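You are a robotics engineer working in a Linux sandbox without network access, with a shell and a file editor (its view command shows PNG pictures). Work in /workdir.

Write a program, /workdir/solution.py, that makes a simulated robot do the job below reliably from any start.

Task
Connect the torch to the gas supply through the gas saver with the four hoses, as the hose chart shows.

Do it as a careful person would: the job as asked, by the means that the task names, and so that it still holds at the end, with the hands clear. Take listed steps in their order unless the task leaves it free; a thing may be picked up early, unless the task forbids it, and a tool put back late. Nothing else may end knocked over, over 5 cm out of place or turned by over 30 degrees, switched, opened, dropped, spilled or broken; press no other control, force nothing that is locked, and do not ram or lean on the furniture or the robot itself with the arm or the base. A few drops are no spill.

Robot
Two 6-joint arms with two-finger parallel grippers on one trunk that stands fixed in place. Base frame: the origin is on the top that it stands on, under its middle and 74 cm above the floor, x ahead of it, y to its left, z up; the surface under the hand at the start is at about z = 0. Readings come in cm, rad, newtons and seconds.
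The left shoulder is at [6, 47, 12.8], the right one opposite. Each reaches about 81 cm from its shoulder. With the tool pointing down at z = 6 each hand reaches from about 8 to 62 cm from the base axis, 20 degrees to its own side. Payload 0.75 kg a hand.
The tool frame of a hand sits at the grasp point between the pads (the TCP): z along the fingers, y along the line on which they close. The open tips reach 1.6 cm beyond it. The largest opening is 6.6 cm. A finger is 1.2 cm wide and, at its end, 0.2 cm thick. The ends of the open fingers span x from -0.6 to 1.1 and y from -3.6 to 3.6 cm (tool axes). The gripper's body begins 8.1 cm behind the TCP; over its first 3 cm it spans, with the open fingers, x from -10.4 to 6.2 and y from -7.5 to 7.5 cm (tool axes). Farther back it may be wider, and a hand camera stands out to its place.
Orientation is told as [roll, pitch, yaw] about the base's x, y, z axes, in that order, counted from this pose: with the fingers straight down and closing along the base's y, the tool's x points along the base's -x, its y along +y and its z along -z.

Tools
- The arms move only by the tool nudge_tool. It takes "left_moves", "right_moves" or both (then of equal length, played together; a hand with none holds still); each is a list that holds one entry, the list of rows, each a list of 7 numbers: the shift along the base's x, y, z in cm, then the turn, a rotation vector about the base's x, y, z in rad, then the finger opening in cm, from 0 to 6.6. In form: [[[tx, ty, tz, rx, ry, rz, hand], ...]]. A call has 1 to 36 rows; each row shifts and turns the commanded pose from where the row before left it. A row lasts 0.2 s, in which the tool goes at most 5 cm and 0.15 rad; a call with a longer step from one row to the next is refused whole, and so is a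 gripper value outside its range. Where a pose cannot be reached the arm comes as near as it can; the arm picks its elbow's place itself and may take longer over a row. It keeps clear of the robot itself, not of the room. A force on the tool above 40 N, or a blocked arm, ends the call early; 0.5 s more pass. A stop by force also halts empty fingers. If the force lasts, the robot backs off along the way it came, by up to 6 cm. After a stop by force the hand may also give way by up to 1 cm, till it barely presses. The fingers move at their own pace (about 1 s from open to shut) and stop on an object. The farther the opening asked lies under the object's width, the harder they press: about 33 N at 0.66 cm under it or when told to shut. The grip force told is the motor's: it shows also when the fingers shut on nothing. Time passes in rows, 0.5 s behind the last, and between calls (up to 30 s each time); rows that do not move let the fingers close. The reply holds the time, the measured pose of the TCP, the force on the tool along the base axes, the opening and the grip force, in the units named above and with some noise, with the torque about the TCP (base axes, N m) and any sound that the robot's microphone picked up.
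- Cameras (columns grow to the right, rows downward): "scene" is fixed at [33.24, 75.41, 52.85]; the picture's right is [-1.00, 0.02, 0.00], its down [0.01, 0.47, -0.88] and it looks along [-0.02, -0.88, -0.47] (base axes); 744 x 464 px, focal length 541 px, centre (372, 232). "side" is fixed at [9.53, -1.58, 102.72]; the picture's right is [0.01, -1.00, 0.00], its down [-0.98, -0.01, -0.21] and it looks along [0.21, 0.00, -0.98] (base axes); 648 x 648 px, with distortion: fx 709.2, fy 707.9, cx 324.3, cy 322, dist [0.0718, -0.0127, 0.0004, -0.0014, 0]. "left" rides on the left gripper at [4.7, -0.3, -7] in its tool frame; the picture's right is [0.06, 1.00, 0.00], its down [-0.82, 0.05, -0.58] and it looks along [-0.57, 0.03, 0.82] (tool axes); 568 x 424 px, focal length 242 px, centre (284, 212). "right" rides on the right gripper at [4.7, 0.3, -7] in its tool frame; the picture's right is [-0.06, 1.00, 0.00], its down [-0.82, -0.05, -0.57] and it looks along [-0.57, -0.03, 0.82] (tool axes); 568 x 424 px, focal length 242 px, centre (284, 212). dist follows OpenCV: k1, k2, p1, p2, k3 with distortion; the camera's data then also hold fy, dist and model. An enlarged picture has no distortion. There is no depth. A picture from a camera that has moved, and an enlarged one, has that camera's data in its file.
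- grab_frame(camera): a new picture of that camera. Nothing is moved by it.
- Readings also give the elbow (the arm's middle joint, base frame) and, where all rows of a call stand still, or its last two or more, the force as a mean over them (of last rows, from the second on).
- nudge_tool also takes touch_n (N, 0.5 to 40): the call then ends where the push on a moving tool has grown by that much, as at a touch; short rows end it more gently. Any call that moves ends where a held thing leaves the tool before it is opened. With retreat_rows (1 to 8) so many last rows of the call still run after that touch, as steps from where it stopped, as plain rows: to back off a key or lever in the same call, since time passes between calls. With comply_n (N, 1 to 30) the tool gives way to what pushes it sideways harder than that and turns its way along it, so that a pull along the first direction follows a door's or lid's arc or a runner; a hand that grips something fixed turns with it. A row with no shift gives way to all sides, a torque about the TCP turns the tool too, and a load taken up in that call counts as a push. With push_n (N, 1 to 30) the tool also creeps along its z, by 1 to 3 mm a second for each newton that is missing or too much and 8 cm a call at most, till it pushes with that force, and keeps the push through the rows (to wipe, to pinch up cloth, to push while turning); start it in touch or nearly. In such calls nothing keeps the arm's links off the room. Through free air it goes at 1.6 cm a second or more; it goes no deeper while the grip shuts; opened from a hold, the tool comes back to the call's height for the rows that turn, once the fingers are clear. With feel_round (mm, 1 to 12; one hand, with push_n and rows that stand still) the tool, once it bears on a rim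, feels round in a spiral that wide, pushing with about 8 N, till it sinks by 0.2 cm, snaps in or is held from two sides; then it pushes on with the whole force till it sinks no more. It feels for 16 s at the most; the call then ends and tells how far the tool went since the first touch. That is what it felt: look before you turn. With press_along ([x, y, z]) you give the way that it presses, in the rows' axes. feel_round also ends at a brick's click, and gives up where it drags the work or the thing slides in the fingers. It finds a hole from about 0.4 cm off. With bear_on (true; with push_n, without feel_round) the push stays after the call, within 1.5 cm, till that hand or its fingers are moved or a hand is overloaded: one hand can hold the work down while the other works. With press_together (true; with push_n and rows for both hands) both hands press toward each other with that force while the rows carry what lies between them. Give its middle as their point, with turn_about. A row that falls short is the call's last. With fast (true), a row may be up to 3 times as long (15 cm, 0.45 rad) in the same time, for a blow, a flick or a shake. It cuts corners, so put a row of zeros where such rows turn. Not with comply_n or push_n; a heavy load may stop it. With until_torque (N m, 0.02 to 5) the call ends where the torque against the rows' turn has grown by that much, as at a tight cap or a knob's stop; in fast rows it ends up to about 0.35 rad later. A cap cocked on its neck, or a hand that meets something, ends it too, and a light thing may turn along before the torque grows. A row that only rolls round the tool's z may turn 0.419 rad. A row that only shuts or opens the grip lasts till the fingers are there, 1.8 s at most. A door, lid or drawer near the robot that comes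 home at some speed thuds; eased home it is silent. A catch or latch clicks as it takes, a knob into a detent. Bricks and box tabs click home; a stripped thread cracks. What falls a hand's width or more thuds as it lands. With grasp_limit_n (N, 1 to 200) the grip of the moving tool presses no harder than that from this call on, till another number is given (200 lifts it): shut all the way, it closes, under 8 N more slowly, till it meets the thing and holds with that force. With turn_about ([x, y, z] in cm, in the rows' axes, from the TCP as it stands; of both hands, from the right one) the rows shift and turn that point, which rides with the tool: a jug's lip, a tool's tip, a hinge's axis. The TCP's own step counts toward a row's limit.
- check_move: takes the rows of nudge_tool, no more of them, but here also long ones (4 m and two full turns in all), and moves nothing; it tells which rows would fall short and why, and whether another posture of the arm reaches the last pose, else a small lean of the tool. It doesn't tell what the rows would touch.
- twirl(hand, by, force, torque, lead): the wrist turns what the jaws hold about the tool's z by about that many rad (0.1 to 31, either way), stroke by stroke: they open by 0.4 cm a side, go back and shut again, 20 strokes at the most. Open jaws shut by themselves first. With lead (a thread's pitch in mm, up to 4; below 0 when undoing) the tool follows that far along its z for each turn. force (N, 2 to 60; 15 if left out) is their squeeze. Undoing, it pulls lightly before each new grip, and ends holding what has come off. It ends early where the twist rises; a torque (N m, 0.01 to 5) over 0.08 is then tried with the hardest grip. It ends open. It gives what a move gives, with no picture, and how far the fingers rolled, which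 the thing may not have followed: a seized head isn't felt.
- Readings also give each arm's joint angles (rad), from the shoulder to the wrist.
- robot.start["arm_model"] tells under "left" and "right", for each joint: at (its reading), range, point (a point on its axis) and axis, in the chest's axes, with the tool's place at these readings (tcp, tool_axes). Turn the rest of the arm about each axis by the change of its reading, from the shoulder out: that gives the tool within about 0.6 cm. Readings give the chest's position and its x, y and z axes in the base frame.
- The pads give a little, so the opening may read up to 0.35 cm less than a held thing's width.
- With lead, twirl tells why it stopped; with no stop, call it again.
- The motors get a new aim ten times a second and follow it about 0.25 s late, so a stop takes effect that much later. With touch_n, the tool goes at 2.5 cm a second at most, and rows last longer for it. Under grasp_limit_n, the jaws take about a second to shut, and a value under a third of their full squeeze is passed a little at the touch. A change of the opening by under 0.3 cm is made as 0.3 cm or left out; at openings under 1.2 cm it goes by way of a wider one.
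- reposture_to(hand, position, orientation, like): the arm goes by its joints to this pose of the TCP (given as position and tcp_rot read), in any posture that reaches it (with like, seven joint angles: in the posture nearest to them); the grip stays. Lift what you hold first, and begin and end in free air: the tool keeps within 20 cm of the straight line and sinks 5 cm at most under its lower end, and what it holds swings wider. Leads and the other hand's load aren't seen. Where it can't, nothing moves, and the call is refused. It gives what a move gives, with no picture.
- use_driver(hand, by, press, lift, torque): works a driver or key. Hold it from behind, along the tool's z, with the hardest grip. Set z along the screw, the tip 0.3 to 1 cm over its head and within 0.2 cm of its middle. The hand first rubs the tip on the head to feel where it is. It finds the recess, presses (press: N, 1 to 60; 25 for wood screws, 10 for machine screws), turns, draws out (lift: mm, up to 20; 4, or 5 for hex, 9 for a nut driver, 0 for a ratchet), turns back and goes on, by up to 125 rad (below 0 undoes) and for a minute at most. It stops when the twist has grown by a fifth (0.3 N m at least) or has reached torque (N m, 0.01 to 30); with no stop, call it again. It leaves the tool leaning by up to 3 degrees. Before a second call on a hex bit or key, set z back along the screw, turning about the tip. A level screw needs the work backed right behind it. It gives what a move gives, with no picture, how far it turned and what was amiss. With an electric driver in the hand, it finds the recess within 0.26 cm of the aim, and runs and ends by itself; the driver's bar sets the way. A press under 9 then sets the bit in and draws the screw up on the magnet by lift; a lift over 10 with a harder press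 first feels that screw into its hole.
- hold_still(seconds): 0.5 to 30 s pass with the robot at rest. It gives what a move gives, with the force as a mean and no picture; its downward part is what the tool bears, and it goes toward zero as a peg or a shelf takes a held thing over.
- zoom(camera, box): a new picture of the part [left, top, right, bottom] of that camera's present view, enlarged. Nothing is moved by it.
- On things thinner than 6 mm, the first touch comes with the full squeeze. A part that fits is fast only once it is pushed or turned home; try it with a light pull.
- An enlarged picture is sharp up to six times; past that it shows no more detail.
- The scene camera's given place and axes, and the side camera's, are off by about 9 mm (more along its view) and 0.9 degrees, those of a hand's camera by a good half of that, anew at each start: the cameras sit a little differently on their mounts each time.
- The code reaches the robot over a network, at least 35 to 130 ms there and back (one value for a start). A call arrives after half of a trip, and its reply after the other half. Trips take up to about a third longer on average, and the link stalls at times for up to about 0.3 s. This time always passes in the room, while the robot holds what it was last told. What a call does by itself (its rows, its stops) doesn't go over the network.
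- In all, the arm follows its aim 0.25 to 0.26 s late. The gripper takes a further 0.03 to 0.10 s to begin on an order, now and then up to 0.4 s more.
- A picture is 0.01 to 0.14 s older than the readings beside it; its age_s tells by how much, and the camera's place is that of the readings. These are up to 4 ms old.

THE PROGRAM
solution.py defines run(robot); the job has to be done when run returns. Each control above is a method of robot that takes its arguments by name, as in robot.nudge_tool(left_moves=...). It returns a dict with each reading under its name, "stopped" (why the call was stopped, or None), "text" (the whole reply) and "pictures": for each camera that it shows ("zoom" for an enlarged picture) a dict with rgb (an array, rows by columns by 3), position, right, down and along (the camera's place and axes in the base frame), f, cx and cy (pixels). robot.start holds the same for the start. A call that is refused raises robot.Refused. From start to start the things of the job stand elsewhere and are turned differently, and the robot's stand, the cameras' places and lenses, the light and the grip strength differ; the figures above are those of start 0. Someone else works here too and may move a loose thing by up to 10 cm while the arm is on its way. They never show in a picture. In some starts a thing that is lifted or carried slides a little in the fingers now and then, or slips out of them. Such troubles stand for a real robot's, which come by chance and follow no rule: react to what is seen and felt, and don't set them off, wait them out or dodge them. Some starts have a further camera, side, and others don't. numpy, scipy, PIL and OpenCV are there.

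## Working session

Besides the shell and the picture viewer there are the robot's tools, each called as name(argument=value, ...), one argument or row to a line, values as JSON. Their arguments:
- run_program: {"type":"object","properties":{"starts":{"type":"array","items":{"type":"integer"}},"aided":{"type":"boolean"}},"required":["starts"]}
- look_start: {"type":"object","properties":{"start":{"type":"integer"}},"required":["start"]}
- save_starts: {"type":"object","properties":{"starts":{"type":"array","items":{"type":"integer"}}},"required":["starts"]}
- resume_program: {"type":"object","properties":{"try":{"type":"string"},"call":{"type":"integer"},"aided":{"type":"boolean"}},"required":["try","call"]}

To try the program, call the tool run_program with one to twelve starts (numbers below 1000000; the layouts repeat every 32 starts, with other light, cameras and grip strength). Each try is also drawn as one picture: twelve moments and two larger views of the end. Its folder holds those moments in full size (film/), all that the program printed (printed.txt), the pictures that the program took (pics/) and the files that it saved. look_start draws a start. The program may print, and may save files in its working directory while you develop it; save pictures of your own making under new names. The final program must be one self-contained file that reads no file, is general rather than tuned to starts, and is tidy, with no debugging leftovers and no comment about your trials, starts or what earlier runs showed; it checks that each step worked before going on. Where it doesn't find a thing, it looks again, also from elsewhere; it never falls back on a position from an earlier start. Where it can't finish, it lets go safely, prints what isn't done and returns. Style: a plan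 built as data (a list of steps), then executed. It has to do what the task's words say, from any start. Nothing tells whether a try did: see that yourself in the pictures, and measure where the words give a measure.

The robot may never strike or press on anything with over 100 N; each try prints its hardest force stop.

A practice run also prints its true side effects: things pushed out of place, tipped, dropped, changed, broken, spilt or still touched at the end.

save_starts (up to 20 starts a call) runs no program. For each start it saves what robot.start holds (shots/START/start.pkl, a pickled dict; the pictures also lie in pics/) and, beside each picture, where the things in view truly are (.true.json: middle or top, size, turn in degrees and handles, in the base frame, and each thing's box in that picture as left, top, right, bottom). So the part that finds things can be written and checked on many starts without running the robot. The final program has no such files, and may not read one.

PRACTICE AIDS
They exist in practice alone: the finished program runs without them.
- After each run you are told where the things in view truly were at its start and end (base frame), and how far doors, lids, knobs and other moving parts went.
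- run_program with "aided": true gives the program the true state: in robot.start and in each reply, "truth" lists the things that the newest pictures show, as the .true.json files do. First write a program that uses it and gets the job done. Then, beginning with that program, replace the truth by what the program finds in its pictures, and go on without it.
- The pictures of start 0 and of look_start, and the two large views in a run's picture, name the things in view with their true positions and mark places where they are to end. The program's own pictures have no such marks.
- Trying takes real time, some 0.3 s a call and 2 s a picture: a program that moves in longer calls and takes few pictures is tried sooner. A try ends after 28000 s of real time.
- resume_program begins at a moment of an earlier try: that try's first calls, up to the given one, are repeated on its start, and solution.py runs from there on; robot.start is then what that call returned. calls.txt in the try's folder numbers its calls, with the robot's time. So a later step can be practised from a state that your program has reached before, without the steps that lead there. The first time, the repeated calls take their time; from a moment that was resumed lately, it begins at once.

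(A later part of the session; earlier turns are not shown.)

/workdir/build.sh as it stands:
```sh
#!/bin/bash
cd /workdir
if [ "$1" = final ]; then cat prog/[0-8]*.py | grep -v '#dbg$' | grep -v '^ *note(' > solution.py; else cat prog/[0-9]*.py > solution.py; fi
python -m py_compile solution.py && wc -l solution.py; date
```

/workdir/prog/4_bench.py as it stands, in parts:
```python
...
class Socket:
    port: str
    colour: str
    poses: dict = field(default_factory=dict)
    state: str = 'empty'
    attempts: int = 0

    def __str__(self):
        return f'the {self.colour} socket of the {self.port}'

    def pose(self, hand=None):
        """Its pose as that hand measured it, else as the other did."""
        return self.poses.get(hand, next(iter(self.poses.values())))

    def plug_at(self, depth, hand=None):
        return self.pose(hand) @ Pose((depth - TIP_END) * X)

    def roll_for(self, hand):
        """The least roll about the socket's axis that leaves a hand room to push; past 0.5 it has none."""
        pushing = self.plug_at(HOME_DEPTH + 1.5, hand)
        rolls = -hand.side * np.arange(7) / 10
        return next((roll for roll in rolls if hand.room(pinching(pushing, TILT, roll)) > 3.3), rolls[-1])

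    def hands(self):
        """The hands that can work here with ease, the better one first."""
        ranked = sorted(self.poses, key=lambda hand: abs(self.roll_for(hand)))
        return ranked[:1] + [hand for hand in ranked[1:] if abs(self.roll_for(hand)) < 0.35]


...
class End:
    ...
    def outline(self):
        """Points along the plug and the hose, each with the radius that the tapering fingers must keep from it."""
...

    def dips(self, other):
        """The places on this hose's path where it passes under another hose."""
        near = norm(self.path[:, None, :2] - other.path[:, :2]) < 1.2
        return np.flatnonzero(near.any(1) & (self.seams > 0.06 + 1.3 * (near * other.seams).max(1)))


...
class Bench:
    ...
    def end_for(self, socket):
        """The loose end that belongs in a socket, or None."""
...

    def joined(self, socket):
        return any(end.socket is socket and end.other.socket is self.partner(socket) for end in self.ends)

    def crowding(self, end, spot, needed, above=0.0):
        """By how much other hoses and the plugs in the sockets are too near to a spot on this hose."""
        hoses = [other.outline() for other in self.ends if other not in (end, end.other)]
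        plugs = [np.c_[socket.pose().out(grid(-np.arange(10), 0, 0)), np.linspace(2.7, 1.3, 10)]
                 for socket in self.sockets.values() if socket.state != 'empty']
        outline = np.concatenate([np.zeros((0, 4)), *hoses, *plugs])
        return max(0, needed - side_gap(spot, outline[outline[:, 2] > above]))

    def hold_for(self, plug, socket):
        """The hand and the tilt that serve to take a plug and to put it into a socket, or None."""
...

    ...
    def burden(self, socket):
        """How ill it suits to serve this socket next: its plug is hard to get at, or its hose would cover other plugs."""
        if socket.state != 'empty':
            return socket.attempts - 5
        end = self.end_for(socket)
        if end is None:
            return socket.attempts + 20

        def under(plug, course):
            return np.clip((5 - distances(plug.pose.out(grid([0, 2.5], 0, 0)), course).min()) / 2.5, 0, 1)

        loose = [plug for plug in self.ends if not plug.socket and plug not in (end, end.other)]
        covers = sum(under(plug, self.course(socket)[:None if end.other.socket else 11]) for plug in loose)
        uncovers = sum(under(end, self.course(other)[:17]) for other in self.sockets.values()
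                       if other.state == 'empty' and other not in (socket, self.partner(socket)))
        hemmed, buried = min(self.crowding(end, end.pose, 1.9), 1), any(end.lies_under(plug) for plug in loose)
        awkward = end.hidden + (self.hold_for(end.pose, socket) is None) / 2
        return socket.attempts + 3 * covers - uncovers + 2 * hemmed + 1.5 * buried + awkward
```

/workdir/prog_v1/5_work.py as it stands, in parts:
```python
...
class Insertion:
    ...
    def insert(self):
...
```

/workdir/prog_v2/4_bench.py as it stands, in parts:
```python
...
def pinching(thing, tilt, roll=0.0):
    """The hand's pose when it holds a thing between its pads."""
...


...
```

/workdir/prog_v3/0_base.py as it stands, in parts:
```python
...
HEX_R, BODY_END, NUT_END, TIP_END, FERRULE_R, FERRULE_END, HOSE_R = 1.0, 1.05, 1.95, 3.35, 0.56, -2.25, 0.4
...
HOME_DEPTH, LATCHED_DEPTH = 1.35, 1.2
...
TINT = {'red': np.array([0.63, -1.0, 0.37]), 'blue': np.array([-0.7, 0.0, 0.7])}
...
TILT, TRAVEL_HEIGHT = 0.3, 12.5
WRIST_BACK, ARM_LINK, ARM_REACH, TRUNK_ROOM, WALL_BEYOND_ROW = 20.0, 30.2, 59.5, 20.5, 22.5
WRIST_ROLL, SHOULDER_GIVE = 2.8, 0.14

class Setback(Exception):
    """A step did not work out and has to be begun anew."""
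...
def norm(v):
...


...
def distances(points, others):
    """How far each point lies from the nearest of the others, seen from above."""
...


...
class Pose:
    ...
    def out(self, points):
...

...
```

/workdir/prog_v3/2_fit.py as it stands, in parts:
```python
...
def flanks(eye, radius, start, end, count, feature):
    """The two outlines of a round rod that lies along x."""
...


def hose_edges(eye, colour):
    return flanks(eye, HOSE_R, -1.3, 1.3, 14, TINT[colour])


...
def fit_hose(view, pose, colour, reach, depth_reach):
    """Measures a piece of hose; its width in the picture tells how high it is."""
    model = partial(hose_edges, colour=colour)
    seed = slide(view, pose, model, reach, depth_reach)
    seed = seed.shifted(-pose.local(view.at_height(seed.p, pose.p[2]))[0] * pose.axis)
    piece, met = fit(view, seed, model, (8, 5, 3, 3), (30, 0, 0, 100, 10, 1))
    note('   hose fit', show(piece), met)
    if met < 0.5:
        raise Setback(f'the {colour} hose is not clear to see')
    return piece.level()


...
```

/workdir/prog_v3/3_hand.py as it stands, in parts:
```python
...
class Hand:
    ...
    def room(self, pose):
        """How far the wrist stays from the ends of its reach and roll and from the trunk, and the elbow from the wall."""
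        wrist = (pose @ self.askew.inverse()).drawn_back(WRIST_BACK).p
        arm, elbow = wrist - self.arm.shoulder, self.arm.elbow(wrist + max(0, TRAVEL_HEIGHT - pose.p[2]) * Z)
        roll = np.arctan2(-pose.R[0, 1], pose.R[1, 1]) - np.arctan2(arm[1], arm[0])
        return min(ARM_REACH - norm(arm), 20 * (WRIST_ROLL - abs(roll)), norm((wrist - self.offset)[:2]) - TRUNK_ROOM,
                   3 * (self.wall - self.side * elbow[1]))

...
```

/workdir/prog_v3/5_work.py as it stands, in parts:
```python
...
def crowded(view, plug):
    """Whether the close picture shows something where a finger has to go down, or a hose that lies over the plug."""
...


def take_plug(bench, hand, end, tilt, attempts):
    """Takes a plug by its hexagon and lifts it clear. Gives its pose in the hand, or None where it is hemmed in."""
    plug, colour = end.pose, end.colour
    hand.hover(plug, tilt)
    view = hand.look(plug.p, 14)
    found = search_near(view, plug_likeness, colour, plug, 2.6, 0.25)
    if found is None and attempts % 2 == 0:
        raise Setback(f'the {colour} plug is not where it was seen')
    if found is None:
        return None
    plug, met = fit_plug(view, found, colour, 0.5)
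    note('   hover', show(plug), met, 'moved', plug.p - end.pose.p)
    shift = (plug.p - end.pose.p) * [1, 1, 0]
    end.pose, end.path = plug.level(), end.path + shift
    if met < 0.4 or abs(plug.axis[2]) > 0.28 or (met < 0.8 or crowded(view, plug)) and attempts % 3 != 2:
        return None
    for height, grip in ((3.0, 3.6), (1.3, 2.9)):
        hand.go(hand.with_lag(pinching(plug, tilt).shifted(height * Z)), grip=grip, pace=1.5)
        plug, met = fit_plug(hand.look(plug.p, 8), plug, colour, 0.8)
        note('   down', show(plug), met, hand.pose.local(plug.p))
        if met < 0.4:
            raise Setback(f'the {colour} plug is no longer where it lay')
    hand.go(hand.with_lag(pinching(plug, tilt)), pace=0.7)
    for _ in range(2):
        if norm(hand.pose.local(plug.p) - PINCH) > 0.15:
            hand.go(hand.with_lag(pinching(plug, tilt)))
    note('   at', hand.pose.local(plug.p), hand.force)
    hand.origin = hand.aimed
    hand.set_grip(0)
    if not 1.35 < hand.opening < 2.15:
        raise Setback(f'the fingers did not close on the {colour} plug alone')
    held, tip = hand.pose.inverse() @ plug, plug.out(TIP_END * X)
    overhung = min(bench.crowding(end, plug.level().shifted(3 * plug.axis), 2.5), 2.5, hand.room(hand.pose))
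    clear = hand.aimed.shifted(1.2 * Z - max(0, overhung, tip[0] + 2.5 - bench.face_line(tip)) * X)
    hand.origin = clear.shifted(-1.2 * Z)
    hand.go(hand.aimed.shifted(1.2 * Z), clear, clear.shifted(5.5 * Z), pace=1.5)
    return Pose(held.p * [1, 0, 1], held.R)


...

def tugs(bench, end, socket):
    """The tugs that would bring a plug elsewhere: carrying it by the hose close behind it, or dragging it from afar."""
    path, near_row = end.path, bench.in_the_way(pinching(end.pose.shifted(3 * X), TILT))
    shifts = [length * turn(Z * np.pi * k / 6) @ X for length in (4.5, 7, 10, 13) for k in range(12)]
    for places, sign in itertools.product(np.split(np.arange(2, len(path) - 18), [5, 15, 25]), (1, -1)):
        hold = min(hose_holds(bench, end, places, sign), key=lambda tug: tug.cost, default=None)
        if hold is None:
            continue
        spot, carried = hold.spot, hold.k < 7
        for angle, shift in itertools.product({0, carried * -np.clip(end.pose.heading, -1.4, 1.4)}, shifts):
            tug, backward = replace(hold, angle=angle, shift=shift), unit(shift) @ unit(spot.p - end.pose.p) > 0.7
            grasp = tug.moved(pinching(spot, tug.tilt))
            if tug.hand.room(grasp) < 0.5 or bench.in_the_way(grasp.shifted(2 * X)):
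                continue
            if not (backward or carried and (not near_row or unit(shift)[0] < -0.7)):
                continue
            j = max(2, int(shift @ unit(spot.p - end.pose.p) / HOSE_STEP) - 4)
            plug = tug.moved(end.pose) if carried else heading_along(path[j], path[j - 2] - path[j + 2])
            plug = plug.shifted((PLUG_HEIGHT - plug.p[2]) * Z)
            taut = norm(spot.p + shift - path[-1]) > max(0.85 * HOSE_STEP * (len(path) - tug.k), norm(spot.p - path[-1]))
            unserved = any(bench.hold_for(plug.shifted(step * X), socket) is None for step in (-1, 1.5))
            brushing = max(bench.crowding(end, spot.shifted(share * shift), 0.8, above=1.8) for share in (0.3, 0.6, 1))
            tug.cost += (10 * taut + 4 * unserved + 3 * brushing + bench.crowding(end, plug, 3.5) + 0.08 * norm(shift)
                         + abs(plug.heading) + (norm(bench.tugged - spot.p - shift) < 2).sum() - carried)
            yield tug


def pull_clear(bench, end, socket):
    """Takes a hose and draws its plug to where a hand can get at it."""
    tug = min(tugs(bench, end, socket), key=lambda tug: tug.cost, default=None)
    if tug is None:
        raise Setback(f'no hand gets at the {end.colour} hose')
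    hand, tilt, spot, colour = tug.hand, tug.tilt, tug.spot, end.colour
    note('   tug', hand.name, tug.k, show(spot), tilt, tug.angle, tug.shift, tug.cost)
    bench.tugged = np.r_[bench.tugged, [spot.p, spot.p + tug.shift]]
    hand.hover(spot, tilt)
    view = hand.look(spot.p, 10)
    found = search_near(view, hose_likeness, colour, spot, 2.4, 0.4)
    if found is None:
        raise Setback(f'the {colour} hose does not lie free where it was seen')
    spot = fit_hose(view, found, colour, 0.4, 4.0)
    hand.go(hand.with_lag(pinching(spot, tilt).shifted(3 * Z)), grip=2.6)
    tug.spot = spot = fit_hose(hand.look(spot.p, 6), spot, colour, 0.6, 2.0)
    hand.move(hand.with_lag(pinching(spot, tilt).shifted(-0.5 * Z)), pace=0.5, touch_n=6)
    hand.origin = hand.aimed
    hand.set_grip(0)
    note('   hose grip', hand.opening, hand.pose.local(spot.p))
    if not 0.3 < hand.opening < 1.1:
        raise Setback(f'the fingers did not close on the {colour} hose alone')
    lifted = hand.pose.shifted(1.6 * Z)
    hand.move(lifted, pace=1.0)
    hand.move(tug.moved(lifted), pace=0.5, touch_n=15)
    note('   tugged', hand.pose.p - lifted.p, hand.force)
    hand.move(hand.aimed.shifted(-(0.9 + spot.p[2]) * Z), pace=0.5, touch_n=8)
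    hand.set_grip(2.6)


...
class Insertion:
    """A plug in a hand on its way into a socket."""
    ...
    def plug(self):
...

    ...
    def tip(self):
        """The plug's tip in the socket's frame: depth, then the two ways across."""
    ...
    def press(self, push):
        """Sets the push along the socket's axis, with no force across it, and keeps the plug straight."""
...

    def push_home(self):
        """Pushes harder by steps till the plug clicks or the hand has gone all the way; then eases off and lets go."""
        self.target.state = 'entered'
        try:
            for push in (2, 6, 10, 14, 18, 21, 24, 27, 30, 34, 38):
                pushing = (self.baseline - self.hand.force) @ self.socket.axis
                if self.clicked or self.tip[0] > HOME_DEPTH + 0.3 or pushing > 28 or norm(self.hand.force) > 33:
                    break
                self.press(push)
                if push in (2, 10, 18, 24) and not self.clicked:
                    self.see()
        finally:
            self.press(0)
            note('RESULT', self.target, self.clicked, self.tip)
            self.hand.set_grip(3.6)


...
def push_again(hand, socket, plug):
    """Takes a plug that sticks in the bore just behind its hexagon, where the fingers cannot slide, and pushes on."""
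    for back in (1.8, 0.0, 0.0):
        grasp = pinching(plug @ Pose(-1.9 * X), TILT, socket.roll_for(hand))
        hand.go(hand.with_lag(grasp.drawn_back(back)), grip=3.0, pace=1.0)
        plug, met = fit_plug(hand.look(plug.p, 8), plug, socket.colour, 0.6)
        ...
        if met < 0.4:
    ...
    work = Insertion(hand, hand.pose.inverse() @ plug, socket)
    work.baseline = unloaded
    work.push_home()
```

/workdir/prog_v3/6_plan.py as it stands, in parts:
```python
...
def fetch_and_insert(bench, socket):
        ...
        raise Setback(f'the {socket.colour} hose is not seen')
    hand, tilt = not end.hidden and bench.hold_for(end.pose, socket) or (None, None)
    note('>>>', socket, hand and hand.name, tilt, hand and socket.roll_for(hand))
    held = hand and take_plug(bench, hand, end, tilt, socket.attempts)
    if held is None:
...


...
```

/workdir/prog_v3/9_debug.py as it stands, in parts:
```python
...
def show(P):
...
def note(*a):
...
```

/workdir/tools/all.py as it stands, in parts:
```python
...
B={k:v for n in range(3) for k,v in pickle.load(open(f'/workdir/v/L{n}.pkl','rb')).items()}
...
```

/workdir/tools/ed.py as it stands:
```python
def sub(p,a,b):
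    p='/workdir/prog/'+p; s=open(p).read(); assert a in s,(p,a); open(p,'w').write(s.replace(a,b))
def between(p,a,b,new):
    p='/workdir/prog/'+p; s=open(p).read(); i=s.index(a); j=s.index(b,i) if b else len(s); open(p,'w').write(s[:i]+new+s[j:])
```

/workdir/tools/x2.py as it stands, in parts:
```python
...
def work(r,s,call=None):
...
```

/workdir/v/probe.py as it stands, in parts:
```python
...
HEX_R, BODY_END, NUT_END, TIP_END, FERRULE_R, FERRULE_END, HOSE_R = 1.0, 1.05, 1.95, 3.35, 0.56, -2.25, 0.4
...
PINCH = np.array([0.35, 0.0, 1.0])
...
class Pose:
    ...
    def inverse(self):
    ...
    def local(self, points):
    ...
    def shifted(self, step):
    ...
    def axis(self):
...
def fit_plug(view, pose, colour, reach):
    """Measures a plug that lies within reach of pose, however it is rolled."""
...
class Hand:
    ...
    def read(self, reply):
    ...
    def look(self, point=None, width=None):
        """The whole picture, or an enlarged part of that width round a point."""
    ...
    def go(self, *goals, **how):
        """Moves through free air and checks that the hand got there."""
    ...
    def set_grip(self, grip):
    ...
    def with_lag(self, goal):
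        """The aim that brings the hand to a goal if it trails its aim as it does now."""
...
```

```bash
cd /workdir && awk -F'[][]' '($2>=625 && $2<=656) || ($2>=1265 && $2<=1316)' runs/023_start12/notes.txt | grep -vE '   hose (red|blue)' | cut -c1-200; python tools/at.py 23.12 645,651,656,1303,1309,1316 3 1.0
```

```text
[625]       up [-0.33  0.01  0.05]
[626]       socket [ 43.29 -32.53   4.47] [ 0.   1.2 -0.5] 0.97
[626]    see tip [-0.36 -0.07  0.08] ang [-1.5 -0.1] met 0.83 held [0.51 0.04 0.93] tilt 0.11 o 1.92 F [-6.1 18.6  0. ]
[627]       up [-0.36  0.02  0.07]
[628]       up [-0.31  0.04  0.01]
[629]       socket [ 43.28 -32.51   4.5 ] [ 0.   1.2 -0.5] 0.99
[629]    see tip [-0.31 -0.03 -0.03] ang [-0.8 -0.1] met 0.86 held [0.52 0.05 0.93] tilt 0.11 o 2.0 F [-5.5 19.1  0.1]
[630]       * 941.5 ['the right tool went since the first touch: [0.68, 0.46, -0.01]', 'stopped in row 3 (right hand): it sank and bears again, or is held from two sides; the commanded pose is now the
[631]       socket [ 43.28 -32.56   4.5 ] [ 0.   1.2 -0.5] 0.97
[631]    see tip [ 0.23  0.01 -0.03] ang [-9.1 -0.3] met 0.85 held [0.57 0.08 0.93] tilt 0.1 o 2.07 F [0.1 1.8 3.3]
[632]       press 2 tip [ 0.46  0.11 -0.04] ang [-3.5  0. ] F [-8.58 19.11  0.4 ] o 2.11 False
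[633]       socket [ 43.28 -32.5    4.49] [ 0.   1.2 -0.5] 0.97
[633]    see tip [ 0.41  0.01 -0.03] ang [-4.4  0. ] met 0.86 held [0.59 0.09 0.92] tilt 0.1 o 2.11 F [-8.58 19.11  0.4 ]
[634]       press 6 tip [0.72 0.21 0.03] ang [-0.1  0.5] F [-9.9  19.66 -4.94] o 2.22 False
[635]       press 10 tip [0.9  0.2  0.06] ang [0.1 0.2] F [-17.22  18.86  -0.61] o 2.26 False
[636]       socket [ 43.33 -32.46   4.45] [ 0.   1.2 -0.5] 1.0
[636]    see tip [ 0.73 -0.02  0.02] ang [-3.2 -1.1] met 0.87 held [0.65 0.14 0.92] tilt 0.1 o 2.26 F [-17.22  18.86  -0.61]
[637]       press 14 tip [ 0.89  0.18 -0.04] ang [-0.1 -0.6] F [-19.96  17.83   5.47] o 2.41 False
[638]       press 18 tip [ 1.06  0.18 -0.06] ang [0.3 0.2] F [-23.06  15.77   4.47] o 2.44 False
[639]       socket [ 43.29 -32.48   4.44] [ 0.   1.2 -0.5] 0.98
[639]    see tip [ 0.83 -0.01 -0.02] ang [-4.1  1. ] met 0.71 held [0.85 0.27 0.89] tilt 0.12 o 2.44 F [-23.06  15.77   4.47]
[640]       press 21 tip [1.05 0.21 0.11] ang [0.1 0.5] F [-32.9   12.5   -3.41] o 2.55 False
[641]       press 0 tip [1.   0.15 0.17] ang [-0.  -0.3] F [ 8.18  4.68 -1.8 ] o 2.55 False
[641] RESULT the blue socket of the torch False [1.   0.15 0.17]
[645]    inspect the blue socket of the torch 0.94 [-0.33  0.24  0.  ]
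[645]       socket [ 43.32 -32.62   4.45] [ 0.   1.2 -0.5] 0.99
[645]    DEPTH 0.8 [-0.6   0.12 -0.01] [-0.61  0.12  0.  ]
[647]    again 0.88 [-1.41 -0.08  3.49]
[649]    again 0.83 [-1.61 -0.16  1.8 ]
[651]    again 0.83 [-1.61  0.19  1.43]
[653]       press 2 tip [ 0.95  0.39 -0.04] ang [-1.   0.3] F [-1.33  3.68  2.96] o 1.04 False
[655]       press 0 tip [ 0.91  0.57 -0.06] ang [ 0.7 -0. ] F [ 0.17  0.9  -1.72] o 1.04 False
[655] RESULT the blue socket of the torch False [ 0.91  0.57 -0.06]
[656] SETBACK plug a hose into the blue socket of the torch the blue plug does not sit in the fingers as it should
[1298]    inspect the red socket of the supply 0.85 [-0.01 -0.27  0.01]
[1298]       socket [43.66 23.22  4.48] [-0.   0.8 -0.8] 0.95
[1298]    DEPTH 1.16 [-0.24 -0.1   0.  ] [-0.28 -0.1   0.04]
[1298] SETBACK check the plug in the red socket of the supply the plug has come loose
[1302]    inspect the red socket of the supply 0.87 [-0.02 -0.3   0.06]
[1302]       socket [43.65 23.21  4.52] [ 0.   0.8 -0.8] 0.95
[1302]    DEPTH 1.16 [-0.24 -0.1   0.  ] [-0.27 -0.1   0.04]
[1304]    again 0.86 [-1.45 -0.11  3.34]
[1306]    again 0.87 [-1.46  0.08  1.65]
[1308]    again 0.87 [-1.42 -0.04  1.55]
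[1310]       press 2 tip [ 1.15 -0.28 -0.23] ang [ 0.8 -0.3] F [ 2.58 -5.5   1.83] o 0.96 False
[1311]       socket [43.82 23.17  4.47] [ 0.   0.8 -0.8] 1.0
[1311]    see tip [0.96 0.03 0.1 ] ang [3.2 2.7] met 0.4 held [-1.56  0.06  1.26] tilt 0.28 o 0.96 F [ 2.58 -5.5   1.83]
[1312]       press 6 tip [ 0.92 -0.2   0.08] ang [-0.3  0.5] F [-3.25 -0.69 -5.19] o 1.0 False
[1313]       press 10 tip [ 0.93 -0.25  0.03] ang [-0.7 -0. ] F [-7.66 -1.76 -0.99] o 1.0 False
[1315]       press 0 tip [ 0.92 -0.25 -0.  ] ang [-0.5 -0.2] F [ 2.19 -2.11  0.65] o 1.0 False
[1315] RESULT the red socket of the supply False [ 0.92 -0.25 -0.  ]
[1316] SETBACK plug a hose into the red socket of the supply the red plug does not sit in the fingers as it should
[(645, '701_zoom.png'), (651, '707_zoom.png'), (654, '710_zoom.png'), (1302, '1372_zoom.png'), (1308, '1378_zoom.png'), (1314, '1384_zoom.png')]
```

View /workdir/v/a.jpg

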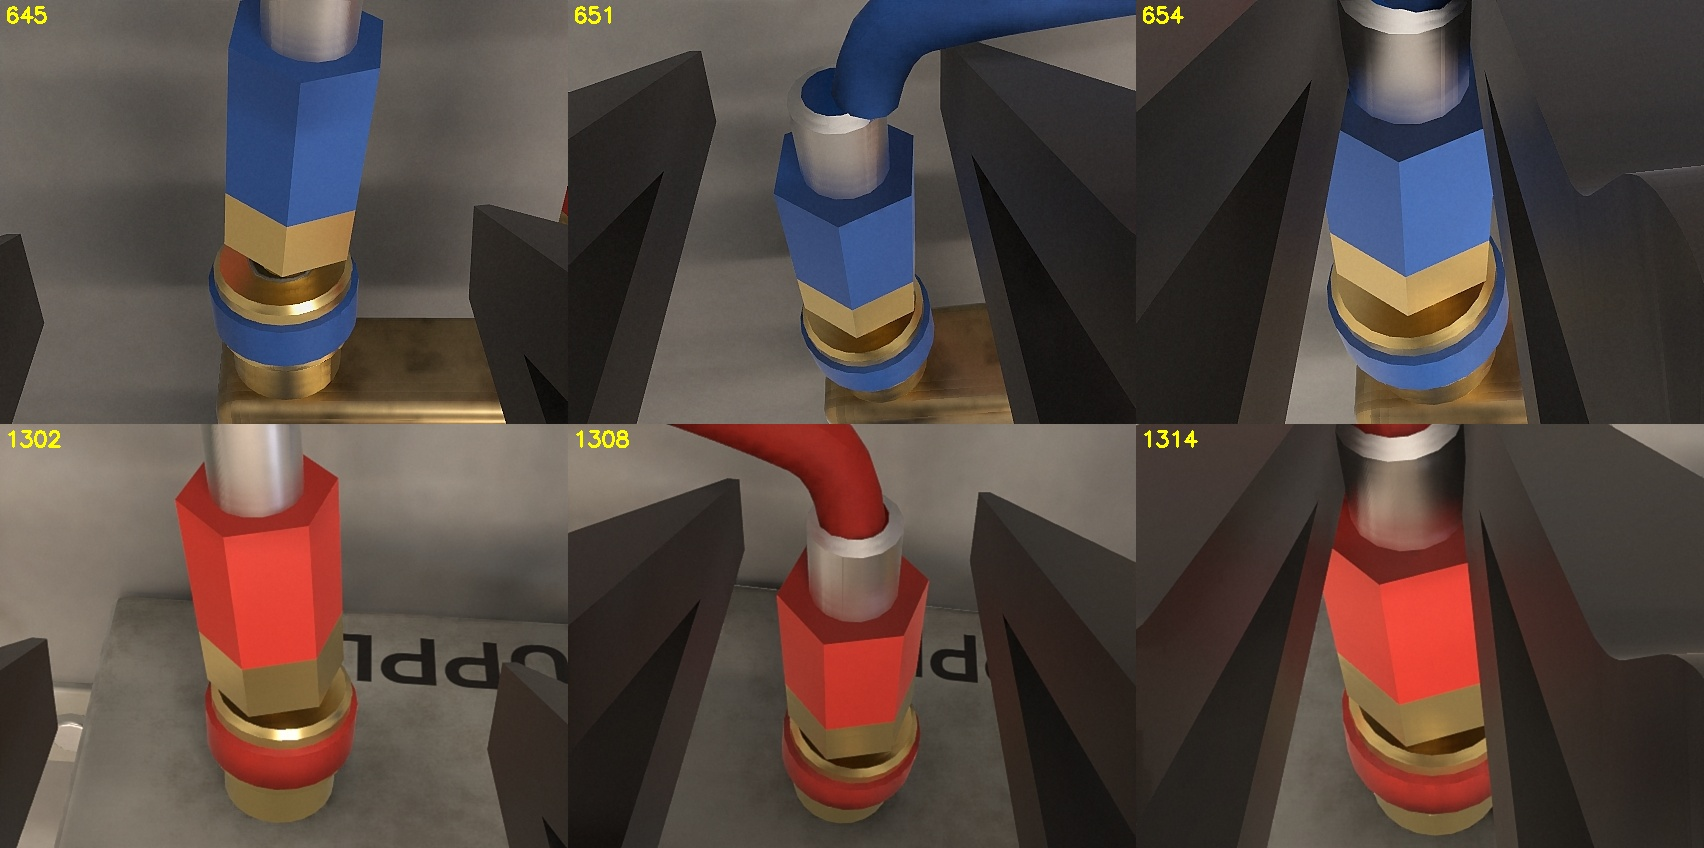

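```bash
cd /workdir/tools && python - <<'E'
from ed import sub, between
# arm limit
sub('0_base.py',"WRIST_BACK, ARM_LINK, ARM_REACH, TRUNK_ROOM, WALL_BEYOND_ROW = 20.0, 30.2, 59.5, 20.5, 22.5\nWRIST_ROLL, SHOULDER_GIVE = 2.8, 0.14",
"WRIST_BACK, ARM_LINK, ARM_REACH, WALL_BEYOND_ROW = 20.0, 30.2, 59.5, 22.5\nWRIST_ROLL, SHOULDER_GIVE, TRUNK_SLOPE = 2.8, 0.14, 0.28")
sub('3_hand.py',"""        return min(ARM_REACH - norm(arm), 20 * (WRIST_ROLL - abs(roll)), norm((wrist - self.offset)[:2]) - TRUNK_ROOM,
""","""        return min(ARM_REACH - norm(arm), 20 * (WRIST_ROLL - abs(roll)), arm[0] + TRUNK_SLOPE * self.side * arm[1],
""")
sub('3_hand.py',"How far the wrist stays from the ends of its reach and roll and from the trunk, and the elbow from the wall.","How far the arm stays from the ends of its reach and roll, from the trunk and from the wall.")
# dips, snares
sub('4_bench.py',"""(self.seams > 0.06 + 1.3 * (near * other.seams).max(1)))
""","""(self.seams > 0.15 + 1.3 * (near * other.seams).max(1)))

    def wraps(self, other, socket):
        \"\"\"Whether this plug, on its way to a socket, would pass over a hose that lies upon its own.\"\"\"
        way = np.linspace(self.path[0], socket.plug_at(-2).out(FERRULE_END * X), 30)
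        return self.dips(other).size > 0 and distances(other.outline(), way).min() < 1
""")
sub('4_bench.py',"""    def joined(self, socket):""","""    def serves(self, end, port):
        \"\"\"Whether a hose is, or is to be, plugged into a port.\"\"\"
        socket = self.sockets[port, end.colour]
        due = self.end_for(socket) if socket.state == 'empty' else None
        return any(own.socket is socket or own is due for own in (end, end.other))

    def others(self, end):
        return [other for other in self.ends if other not in (end, end.other)]

    def snag(self, end, socket):
        \"\"\"By how many points of its path a plug has to be drawn back, lest its hose hook round one of the other link.\"\"\"
        hooks = [other for other in self.others(end)
                 if not self.serves(other, socket.port) and (end.wraps(other, socket) or other.dips(end).size)]
        return max((k + 9 for other in hooks for k in end.dips(other) if k < len(end.path) - 24), default=0)

    def joined(self, socket):""")
sub('4_bench.py',"hoses = [other.outline() for other in self.ends if other not in (end, end.other)]","hoses = [other.outline() for other in self.others(end)]")
sub('4_bench.py',"loose = [plug for plug in self.ends if not plug.socket and plug not in (end, end.other)]","loose = [plug for plug in self.others(end) if not plug.socket]")
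sub('4_bench.py',"its plug is hard to get at, or its hose would cover other plugs.","its plug is hard to get at, or its hose would cover or tangle others.")
between('4_bench.py',"        hemmed, buried = min(",None,'''        buried = any(distances(end.path[[k for k in end.dips(plug) if k < 20]], plug.path[:24]).min(initial=9) < 1.5 for plug in loose)
        tangles = max(1.5 * buried, 3.2 * any(end.wraps(plug, socket) for plug in loose), 9 * bool(self.snag(end, socket)))
        awkward = 2 * min(self.crowding(end, end.pose, 1.9), 1) + end.hidden + (self.hold_for(end.pose, socket) is None) / 2
        return socket.attempts + 3 * covers - uncovers + tangles + awkward
''')
# hose fit
sub('2_fit.py',"flanks(eye, HOSE_R, -1.3, 1.3, 14, TINT[colour])","flanks(eye, HOSE_R, -0.9, 0.9, 14, TINT[colour])")
sub('2_fit.py',"""    if met < 0.5:
        raise Setback(f'the {colour} hose is not clear to see')""","""    if met < 0.35:
        raise Setback(f'the {colour} hose is not clear to see')""")
# tugs
sub('5_work.py','def tugs(bench, end, socket):','def tugs(bench, end, socket, snag):')
sub('5_work.py',"np.split(np.arange(2, len(path) - 18), [5, 15, 25])","np.split(np.arange(max(2, snag - 5), len(path) - 18), [5, 15, 25])")
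sub('5_work.py',"spot, carried = hold.spot, hold.k < 7","spot, carried = hold.spot, hold.k < 7 and not snag")
sub('5_work.py',"+ abs(plug.heading) + (norm(bench.tugged","+ abs(plug.heading) + 0.5 * max(0, snag - j) + (norm(bench.tugged")
sub('5_work.py','def pull_clear(bench, end, socket):','def pull_clear(bench, end, socket, snag):')
sub('5_work.py','min(tugs(bench, end, socket), key','min(tugs(bench, end, socket, snag), key')
sub('6_plan.py',"""    hand, tilt = not end.hidden and bench.hold_for(end.pose, socket) or (None, None)
    note('>>>', socket, hand and hand.name, tilt, hand and socket.roll_for(hand))
""","""    snag = bench.snag(end, socket) if socket.attempts < 5 else 0
    hand, tilt = not end.hidden and not snag and bench.hold_for(end.pose, socket) or (None, None)
    note('>>>', socket, hand and hand.name, tilt, hand and socket.roll_for(hand), 'snag', snag, [round(float(bench.burden(s)), 1) for s in bench.sockets.values()])
""")
sub('6_plan.py',"pull_clear(bench, end, socket)","pull_clear(bench, end, socket, snag)")
# push again
sub('5_work.py','def push_home(self):','def push_home(self, watching=True):')
sub('5_work.py',"        self.target.state = 'entered'\n","        self.target.state, limit = 'entered', HOME_DEPTH + (0.3 if watching else 1.0)\n")
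sub('5_work.py',"self.tip[0] > HOME_DEPTH + 0.3 or","self.tip[0] > limit or")
sub('5_work.py',"if push in (2, 10, 18, 24) and not self.clicked:","if watching and push in (2, 10, 18, 24) and not self.clicked:")
sub('5_work.py',"    work.baseline = unloaded\n    work.push_home()","    work.baseline = unloaded\n    work.push_home(watching=False)")
E
cd .. && ./build.sh && cat > tools/bd.py <<'E'
import sys; sys.path.insert(0,'/workdir/tools')
from all import *
N={('supply','blue'):'B1',('supply','red'):'R1',('gas saver IN','red'):'R2',('gas saver IN','blue'):'B2',('gas saver OUT','blue'):'B3',('gas saver OUT','red'):'R3',('torch','red'):'R4',('torch','blue'):'B4'}
for k,b in B.items():
    if sys.argv[1:] and str(k) not in sys.argv[1:]: continue
    r=sorted((b.burden(s),n,b.end_for(s) and b.snag(b.end_for(s),s)) for key,n in N.items() for s in [b.sockets[key]] if s.state=='empty')
    print(str(k).ljust(10),' '.join(f"{n}:{v:.1f}{'(%d)'%g if g else ''}" for v,n,g in r))
E
python tools/bd.py 0 1 2 3 4 5 6 8 9 11 12 14 16 18 21 26 27 28 29 31 23.12.142 23.12.192 23.12.248 23.12.355 23.0.393 23.0.443 23.2.372 19.12.210 19.12.315 19.12.367
```

```text
1438 solution.py
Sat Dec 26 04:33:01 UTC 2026
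0          B4:-0.6 R1:-0.3 B2:0.0 B3:0.0 R2:0.0 B1:2.3 R4:2.6 R3:3.2
1          R3:-1.0 R4:-1.0 B1:0.0 B2:0.0 R1:0.0 R2:0.0 B4:2.9 B3:3.0
2          R1:-0.5 B4:-0.1 B2:0.0 R2:0.0 R4:0.3 B3:2.4 B1:2.4 R3:2.4
3          R1:-1.0 B3:-0.9 R4:-0.7 B4:1.0 R2:1.3 R3:2.3 B2:3.0 B1:5.0
4          R4:-0.1 B1:0.0 B2:0.0 R1:0.0 R3:0.0 B3:0.4 B4:1.6 R2:3.1
5          R2:-0.3 B1:-0.0 B3:0.0 R1:0.0 B2:1.0 R3:1.5 B4:2.0 R4:5.2
6          R1:-1.6 R4:-1.0 B1:0.0 B3:0.0 R3:0.0 R2:0.7 B2:1.6 B4:5.0
8          R1:-0.9 R3:-0.9 B2:0.0 B4:0.0 R4:0.0 R2:1.5 B1:3.2 B3:3.9
9          R3:-0.4 B2:-0.1 B1:0.0 B4:0.0 R1:0.0 R4:0.0 R2:0.2 B3:1.1
11         B4:-0.6 B2:0.0 B3:0.0 R2:0.0 B1:0.5 R1:0.5 R3:1.3 R4:1.8
12         B1:-0.3 R2:0.4 R3:0.5 R4:0.5 R1:1.5 B4:3.0 B2:6.0 B3:8.0(20)
14         R4:-0.5 R2:-0.5 B1:0.0 B4:0.0 R1:0.0 R3:0.6 B3:1.3 B2:1.6
16         R4:-1.0 R1:-0.1 B1:0.0 B3:0.0 R3:0.5 R2:1.1 B2:2.2 B4:3.0
18         B2:0.0 B4:0.0 R2:0.0 R4:0.0 B1:0.3 B3:0.6 R1:0.7 R3:3.8
21         R4:-0.9 B2:-0.7 B1:0.0 R3:0.2 B3:1.4 R1:1.5 B4:2.7 R2:4.9
26         B1:-0.6 R2:-0.4 B4:0.0 R4:0.0 B2:1.3 R3:2.2 R1:2.4 B3:3.5
27         R2:-0.4 B1:0.0 B4:0.0 R1:0.0 R3:0.0 R4:0.0 B2:1.3 B3:1.5
28         R3:-0.1 R2:-0.0 B4:0.0 R4:0.0 B2:0.0 R1:0.6 B1:2.5 B3:2.7
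29         R2:-0.9 B4:-0.0 B1:0.0 B3:0.0 R1:0.0 R3:0.0 R4:0.0 B2:2.4
31         R1:-1.1 R3:-0.8 R4:-0.7 B2:1.1 R2:1.1 B1:2.4 B3:2.5 B4:3.7
23.12.142  R2:0.4 R1:0.5 R3:0.5 R4:0.5 B4:3.0 B2:6.0 B3:8.0(20)
23.12.192  R1:0.0 R3:0.5 R4:0.5 B2:1.2 B4:6.1 R2:8.6(15)
23.12.248  R4:-1.0 R1:-0.3 B2:0.8 R3:2.0 B4:14.7(49)
23.12.355  B2:0.0 R3:2.8 B4:8.7(48)
23.0.393   R4:1.1 B3:1.3 R3:3.2
23.0.443   R4:1.5 B3:4.2
23.2.372   B1:0.5 B3:2.7 R3:3.1
19.12.210  B1:-0.1 R1:0.4 R3:2.4 B4:4.4 B2:6.3 R2:9.1(13)
19.12.315  B2:2.0 R2:2.0 R3:2.4 B4:9.0
19.12.367  R2:-1.0 B4:2.2 B2:3.0 R3:4.5
```

```bash
cd /workdir/tools && python - <<'E'
from ed import sub, between
sub('4_bench.py',"max(1.5 * buried,","max(2 * buried,")
sub('4_bench.py',"    attempts: int = 0\n","    attempts: int = 0\n    missed_at: np.ndarray = None\n")
sub('5_work.py','def take_plug(bench, hand, end, tilt, attempts):','def take_plug(bench, hand, end, tilt, socket):')
sub('5_work.py','if found is None and attempts % 2 == 0:','if found is None and socket.attempts % 2 == 0:')
between('5_work.py',"    if met < 0.4 or abs(plug.axis[2]) > 0.28","    note('   at'","""    missed = socket.missed_at is not None and norm(socket.missed_at - plug.p) < 1.5
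    hemmed = missed or met < 0.8 or crowded(view, plug) or bench.crowding(end, end.pose, 1.3, above=1.8) > 0
    note('   hemmed', missed, crowded(view, plug), bench.crowding(end, end.pose, 1.3, above=1.8))
    if met < 0.4 or abs(plug.axis[2]) > 0.28 or hemmed and socket.attempts % 3 != 2:
        return None
    socket.missed_at = plug.p
    for height, grip in ((3.0, 3.6), (1.3, 2.9)):
        hand.go(hand.with_lag(pinching(plug, tilt).shifted(height * Z)), grip=grip, pace=1.5, touch_n=18)
        plug, met = fit_plug(hand.look(plug.p, 8), plug, colour, 0.8)
        note('   down', show(plug), met, hand.pose.local(plug.p))
        if met < 0.4:
            raise Setback(f'the {colour} plug is no longer where it lay')
    hand.go(hand.with_lag(pinching(plug, tilt)), pace=0.7, touch_n=18)
    for _ in range(2):
        if norm(hand.pose.local(plug.p) - PINCH) > 0.15:
            hand.go(hand.with_lag(pinching(plug, tilt)), touch_n=18)
""")
sub('5_work.py',"    held, tip = hand.pose.inverse() @ plug, plug.out(TIP_END * X)\n","    held, tip, socket.missed_at = hand.pose.inverse() @ plug, plug.out(TIP_END * X), None\n")
sub('5_work.py',"hand.go(hand.with_lag(pinching(spot, tilt).shifted(3 * Z)), grip=2.6)","hand.go(hand.with_lag(pinching(spot, tilt).shifted(3 * Z)), grip=2.6, touch_n=18)")
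sub('6_plan.py',"take_plug(bench, hand, end, tilt, socket.attempts)","take_plug(bench, hand, end, tilt, socket)")
s=open('/workdir/prog/9_debug.py').read()
s+='''

real_push = Insertion.push_home


def weak_push(self, watching=True):
    if watching and (self.target.port, self.target.colour) in WEAK:
        self.target.state = 'entered'
        for push in (2, 6):
            self.press(push)
        self.press(0)
        note('WEAK', self.target, self.tip)
        self.hand.set_grip(3.6)
    else:
        real_push(self, watching)


WEAK = [('supply', 'blue'), ('gas saver OUT', 'red')]
Insertion.push_home = weak_push
'''
open('/workdir/prog/9_debug.py','w').write(s)
E
cd .. && ./build.sh && cat > tools/t7.py <<'E'
import sys; sys.path.insert(0,'/workdir/tools')
from all import *
for k,key in (('23.12.192',('gas saver IN','red')),('19.12.210',('gas saver IN','red')),('23.12.142',('gas saver OUT','blue')),('23.0.498',('gas saver OUT','blue')),('23.2.506',('gas saver OUT','blue')),('23.2.536',('gas saver OUT','blue'))):
    b=B[k]; s=b.sockets[key]; e=b.end_for(s); g=b.snag(e,s)
    T=sorted(tugs(b,e,s,g),key=lambda t:t.cost); print(k,g,len(T),b.crowding(e,e.pose,1.3,above=1.8))
    for t in T[:3]: print('   ',t.hand.name,t.k,show(t.spot),t.tilt,round(t.angle,2),t.shift,round(t.cost,2))
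E
python tools/t7.py
```

```text
1462 solution.py
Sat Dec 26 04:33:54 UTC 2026
23.12.192 15 14 0
    left 23 [23.87  1.98  0.4 ] [ -0.   -0.  -91.2] 0.3 0 [-2.25  3.9   0.  ] 18.48
    right 23 [23.87  1.98  0.4 ] [ 0.   0.  88.8] 0.3 0 [-2.25  3.9   0.  ] 19.17
    right 14 [26.57 -3.42  0.4 ] [  0.    0.  -35.8] 0.15 0 [-3.9   2.25  0.  ] 20.14
19.12.210 13 12 0
    right 22 [24.51  0.48  0.4 ] [  0.    0.  108.2] 0.3 0 [-8.66 -5.    0.  ] 19.31
    right 22 [24.51  0.48  0.4 ] [  0.    0.  108.2] 0.3 0 [-6.06  3.5   0.  ] 19.75
    right 22 [24.51  0.48  0.4 ] [  0.    0.  108.2] 0.3 0 [-7.  0.  0.] 19.75
23.12.142 20 18 0
    left 28 [19.87 -3.4   0.4 ] [  -0.    -0.  -106.5] 0.45 0 [-2.25 -3.9   0.  ] 10.07
    right 35 [19.49 -8.24  0.4 ] [ 0.   0.  99.3] 0.3 0 [-2.25 -3.9   0.  ] 10.1
    right 35 [19.49 -8.24  0.4 ] [ 0.   0.  99.3] 0.3 0 [-3.5  -6.06  0.  ] 10.11
23.0.498 0 88 1.7903026458736047
    right 3 [ 33.74 -14.86   0.4 ] [0.  0.  8.5] 0.3 -0.26 [-2.25 -3.9   0.  ] 2.85
    right 3 [ 33.74 -14.86   0.4 ] [0.  0.  8.5] 0.3 -0.26 [-0.  -4.5  0. ] 2.85
    right 3 [ 33.74 -14.86   0.4 ] [0.  0.  8.5] 0.3 -0.26 [ 2.25 -3.9   0.  ] 2.85
23.2.506 0 11 1.9228721441143082
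    right 18 [ 21.15 -15.4    0.43] [ 0.   0.  32.2] 0.15 0 [-3.9  -2.25  0.  ] 4.27
    right 2 [ 32.   -13.88   0.4 ] [ 0.   0.  -3.5] 0.3 0 [-3.9  -2.25  0.  ] 6.34
    right 16 [ 22.38 -14.74   0.42] [ 0.   0.  24.5] 0.15 0 [-3.9  -2.25  0.  ] 6.41
23.2.536 0 58 0.8290882996490827
    right 12 [ 22.12 -13.88   0.41] [ 0.   0.  15.1] 0.15 0 [-3.9  -2.25  0.  ] 4.18
    right 17 [ 19.02 -15.47   0.42] [ 0.   0.  38.3] 0.0 0 [-3.9  -2.25  0.  ] 4.45
    right 2 [ 29.08 -14.08   0.4 ] [ 0.   0.  -6.5] 0.3 0.12 [-0.  -4.5  0. ] 4.62
```

```bash
cd /workdir/tools && python - <<'E'
from ed import sub, between
sub('5_work.py',"tug.cost += (10 * taut + 4","tug.cost += ((10 if end.other.socket else 2) * taut + 4")
E
cd .. && ./build.sh && python tools/t7.py | head -8
```

```text
1462 solution.py
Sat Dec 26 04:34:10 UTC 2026
23.12.192 15 14 0
    left 23 [23.87  1.98  0.4 ] [ -0.   -0.  -91.2] 0.3 0 [-6.5  11.26  0.  ] 13.91
    left 23 [23.87  1.98  0.4 ] [ -0.   -0.  -91.2] 0.3 0 [-5.    8.66  0.  ] 15.35
    left 23 [23.87  1.98  0.4 ] [ -0.   -0.  -91.2] 0.3 0 [-6.06  3.5   0.  ] 15.69
19.12.210 13 12 0
    right 22 [24.51  0.48  0.4 ] [  0.    0.  108.2] 0.3 0 [-8.66 -5.    0.  ] 11.31
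    right 22 [24.51  0.48  0.4 ] [  0.    0.  108.2] 0.3 0 [-6.06  3.5   0.  ] 11.75
    right 22 [24.51  0.48  0.4 ] [  0.    0.  108.2] 0.3 0 [-7.  0.  0.] 11.75
```

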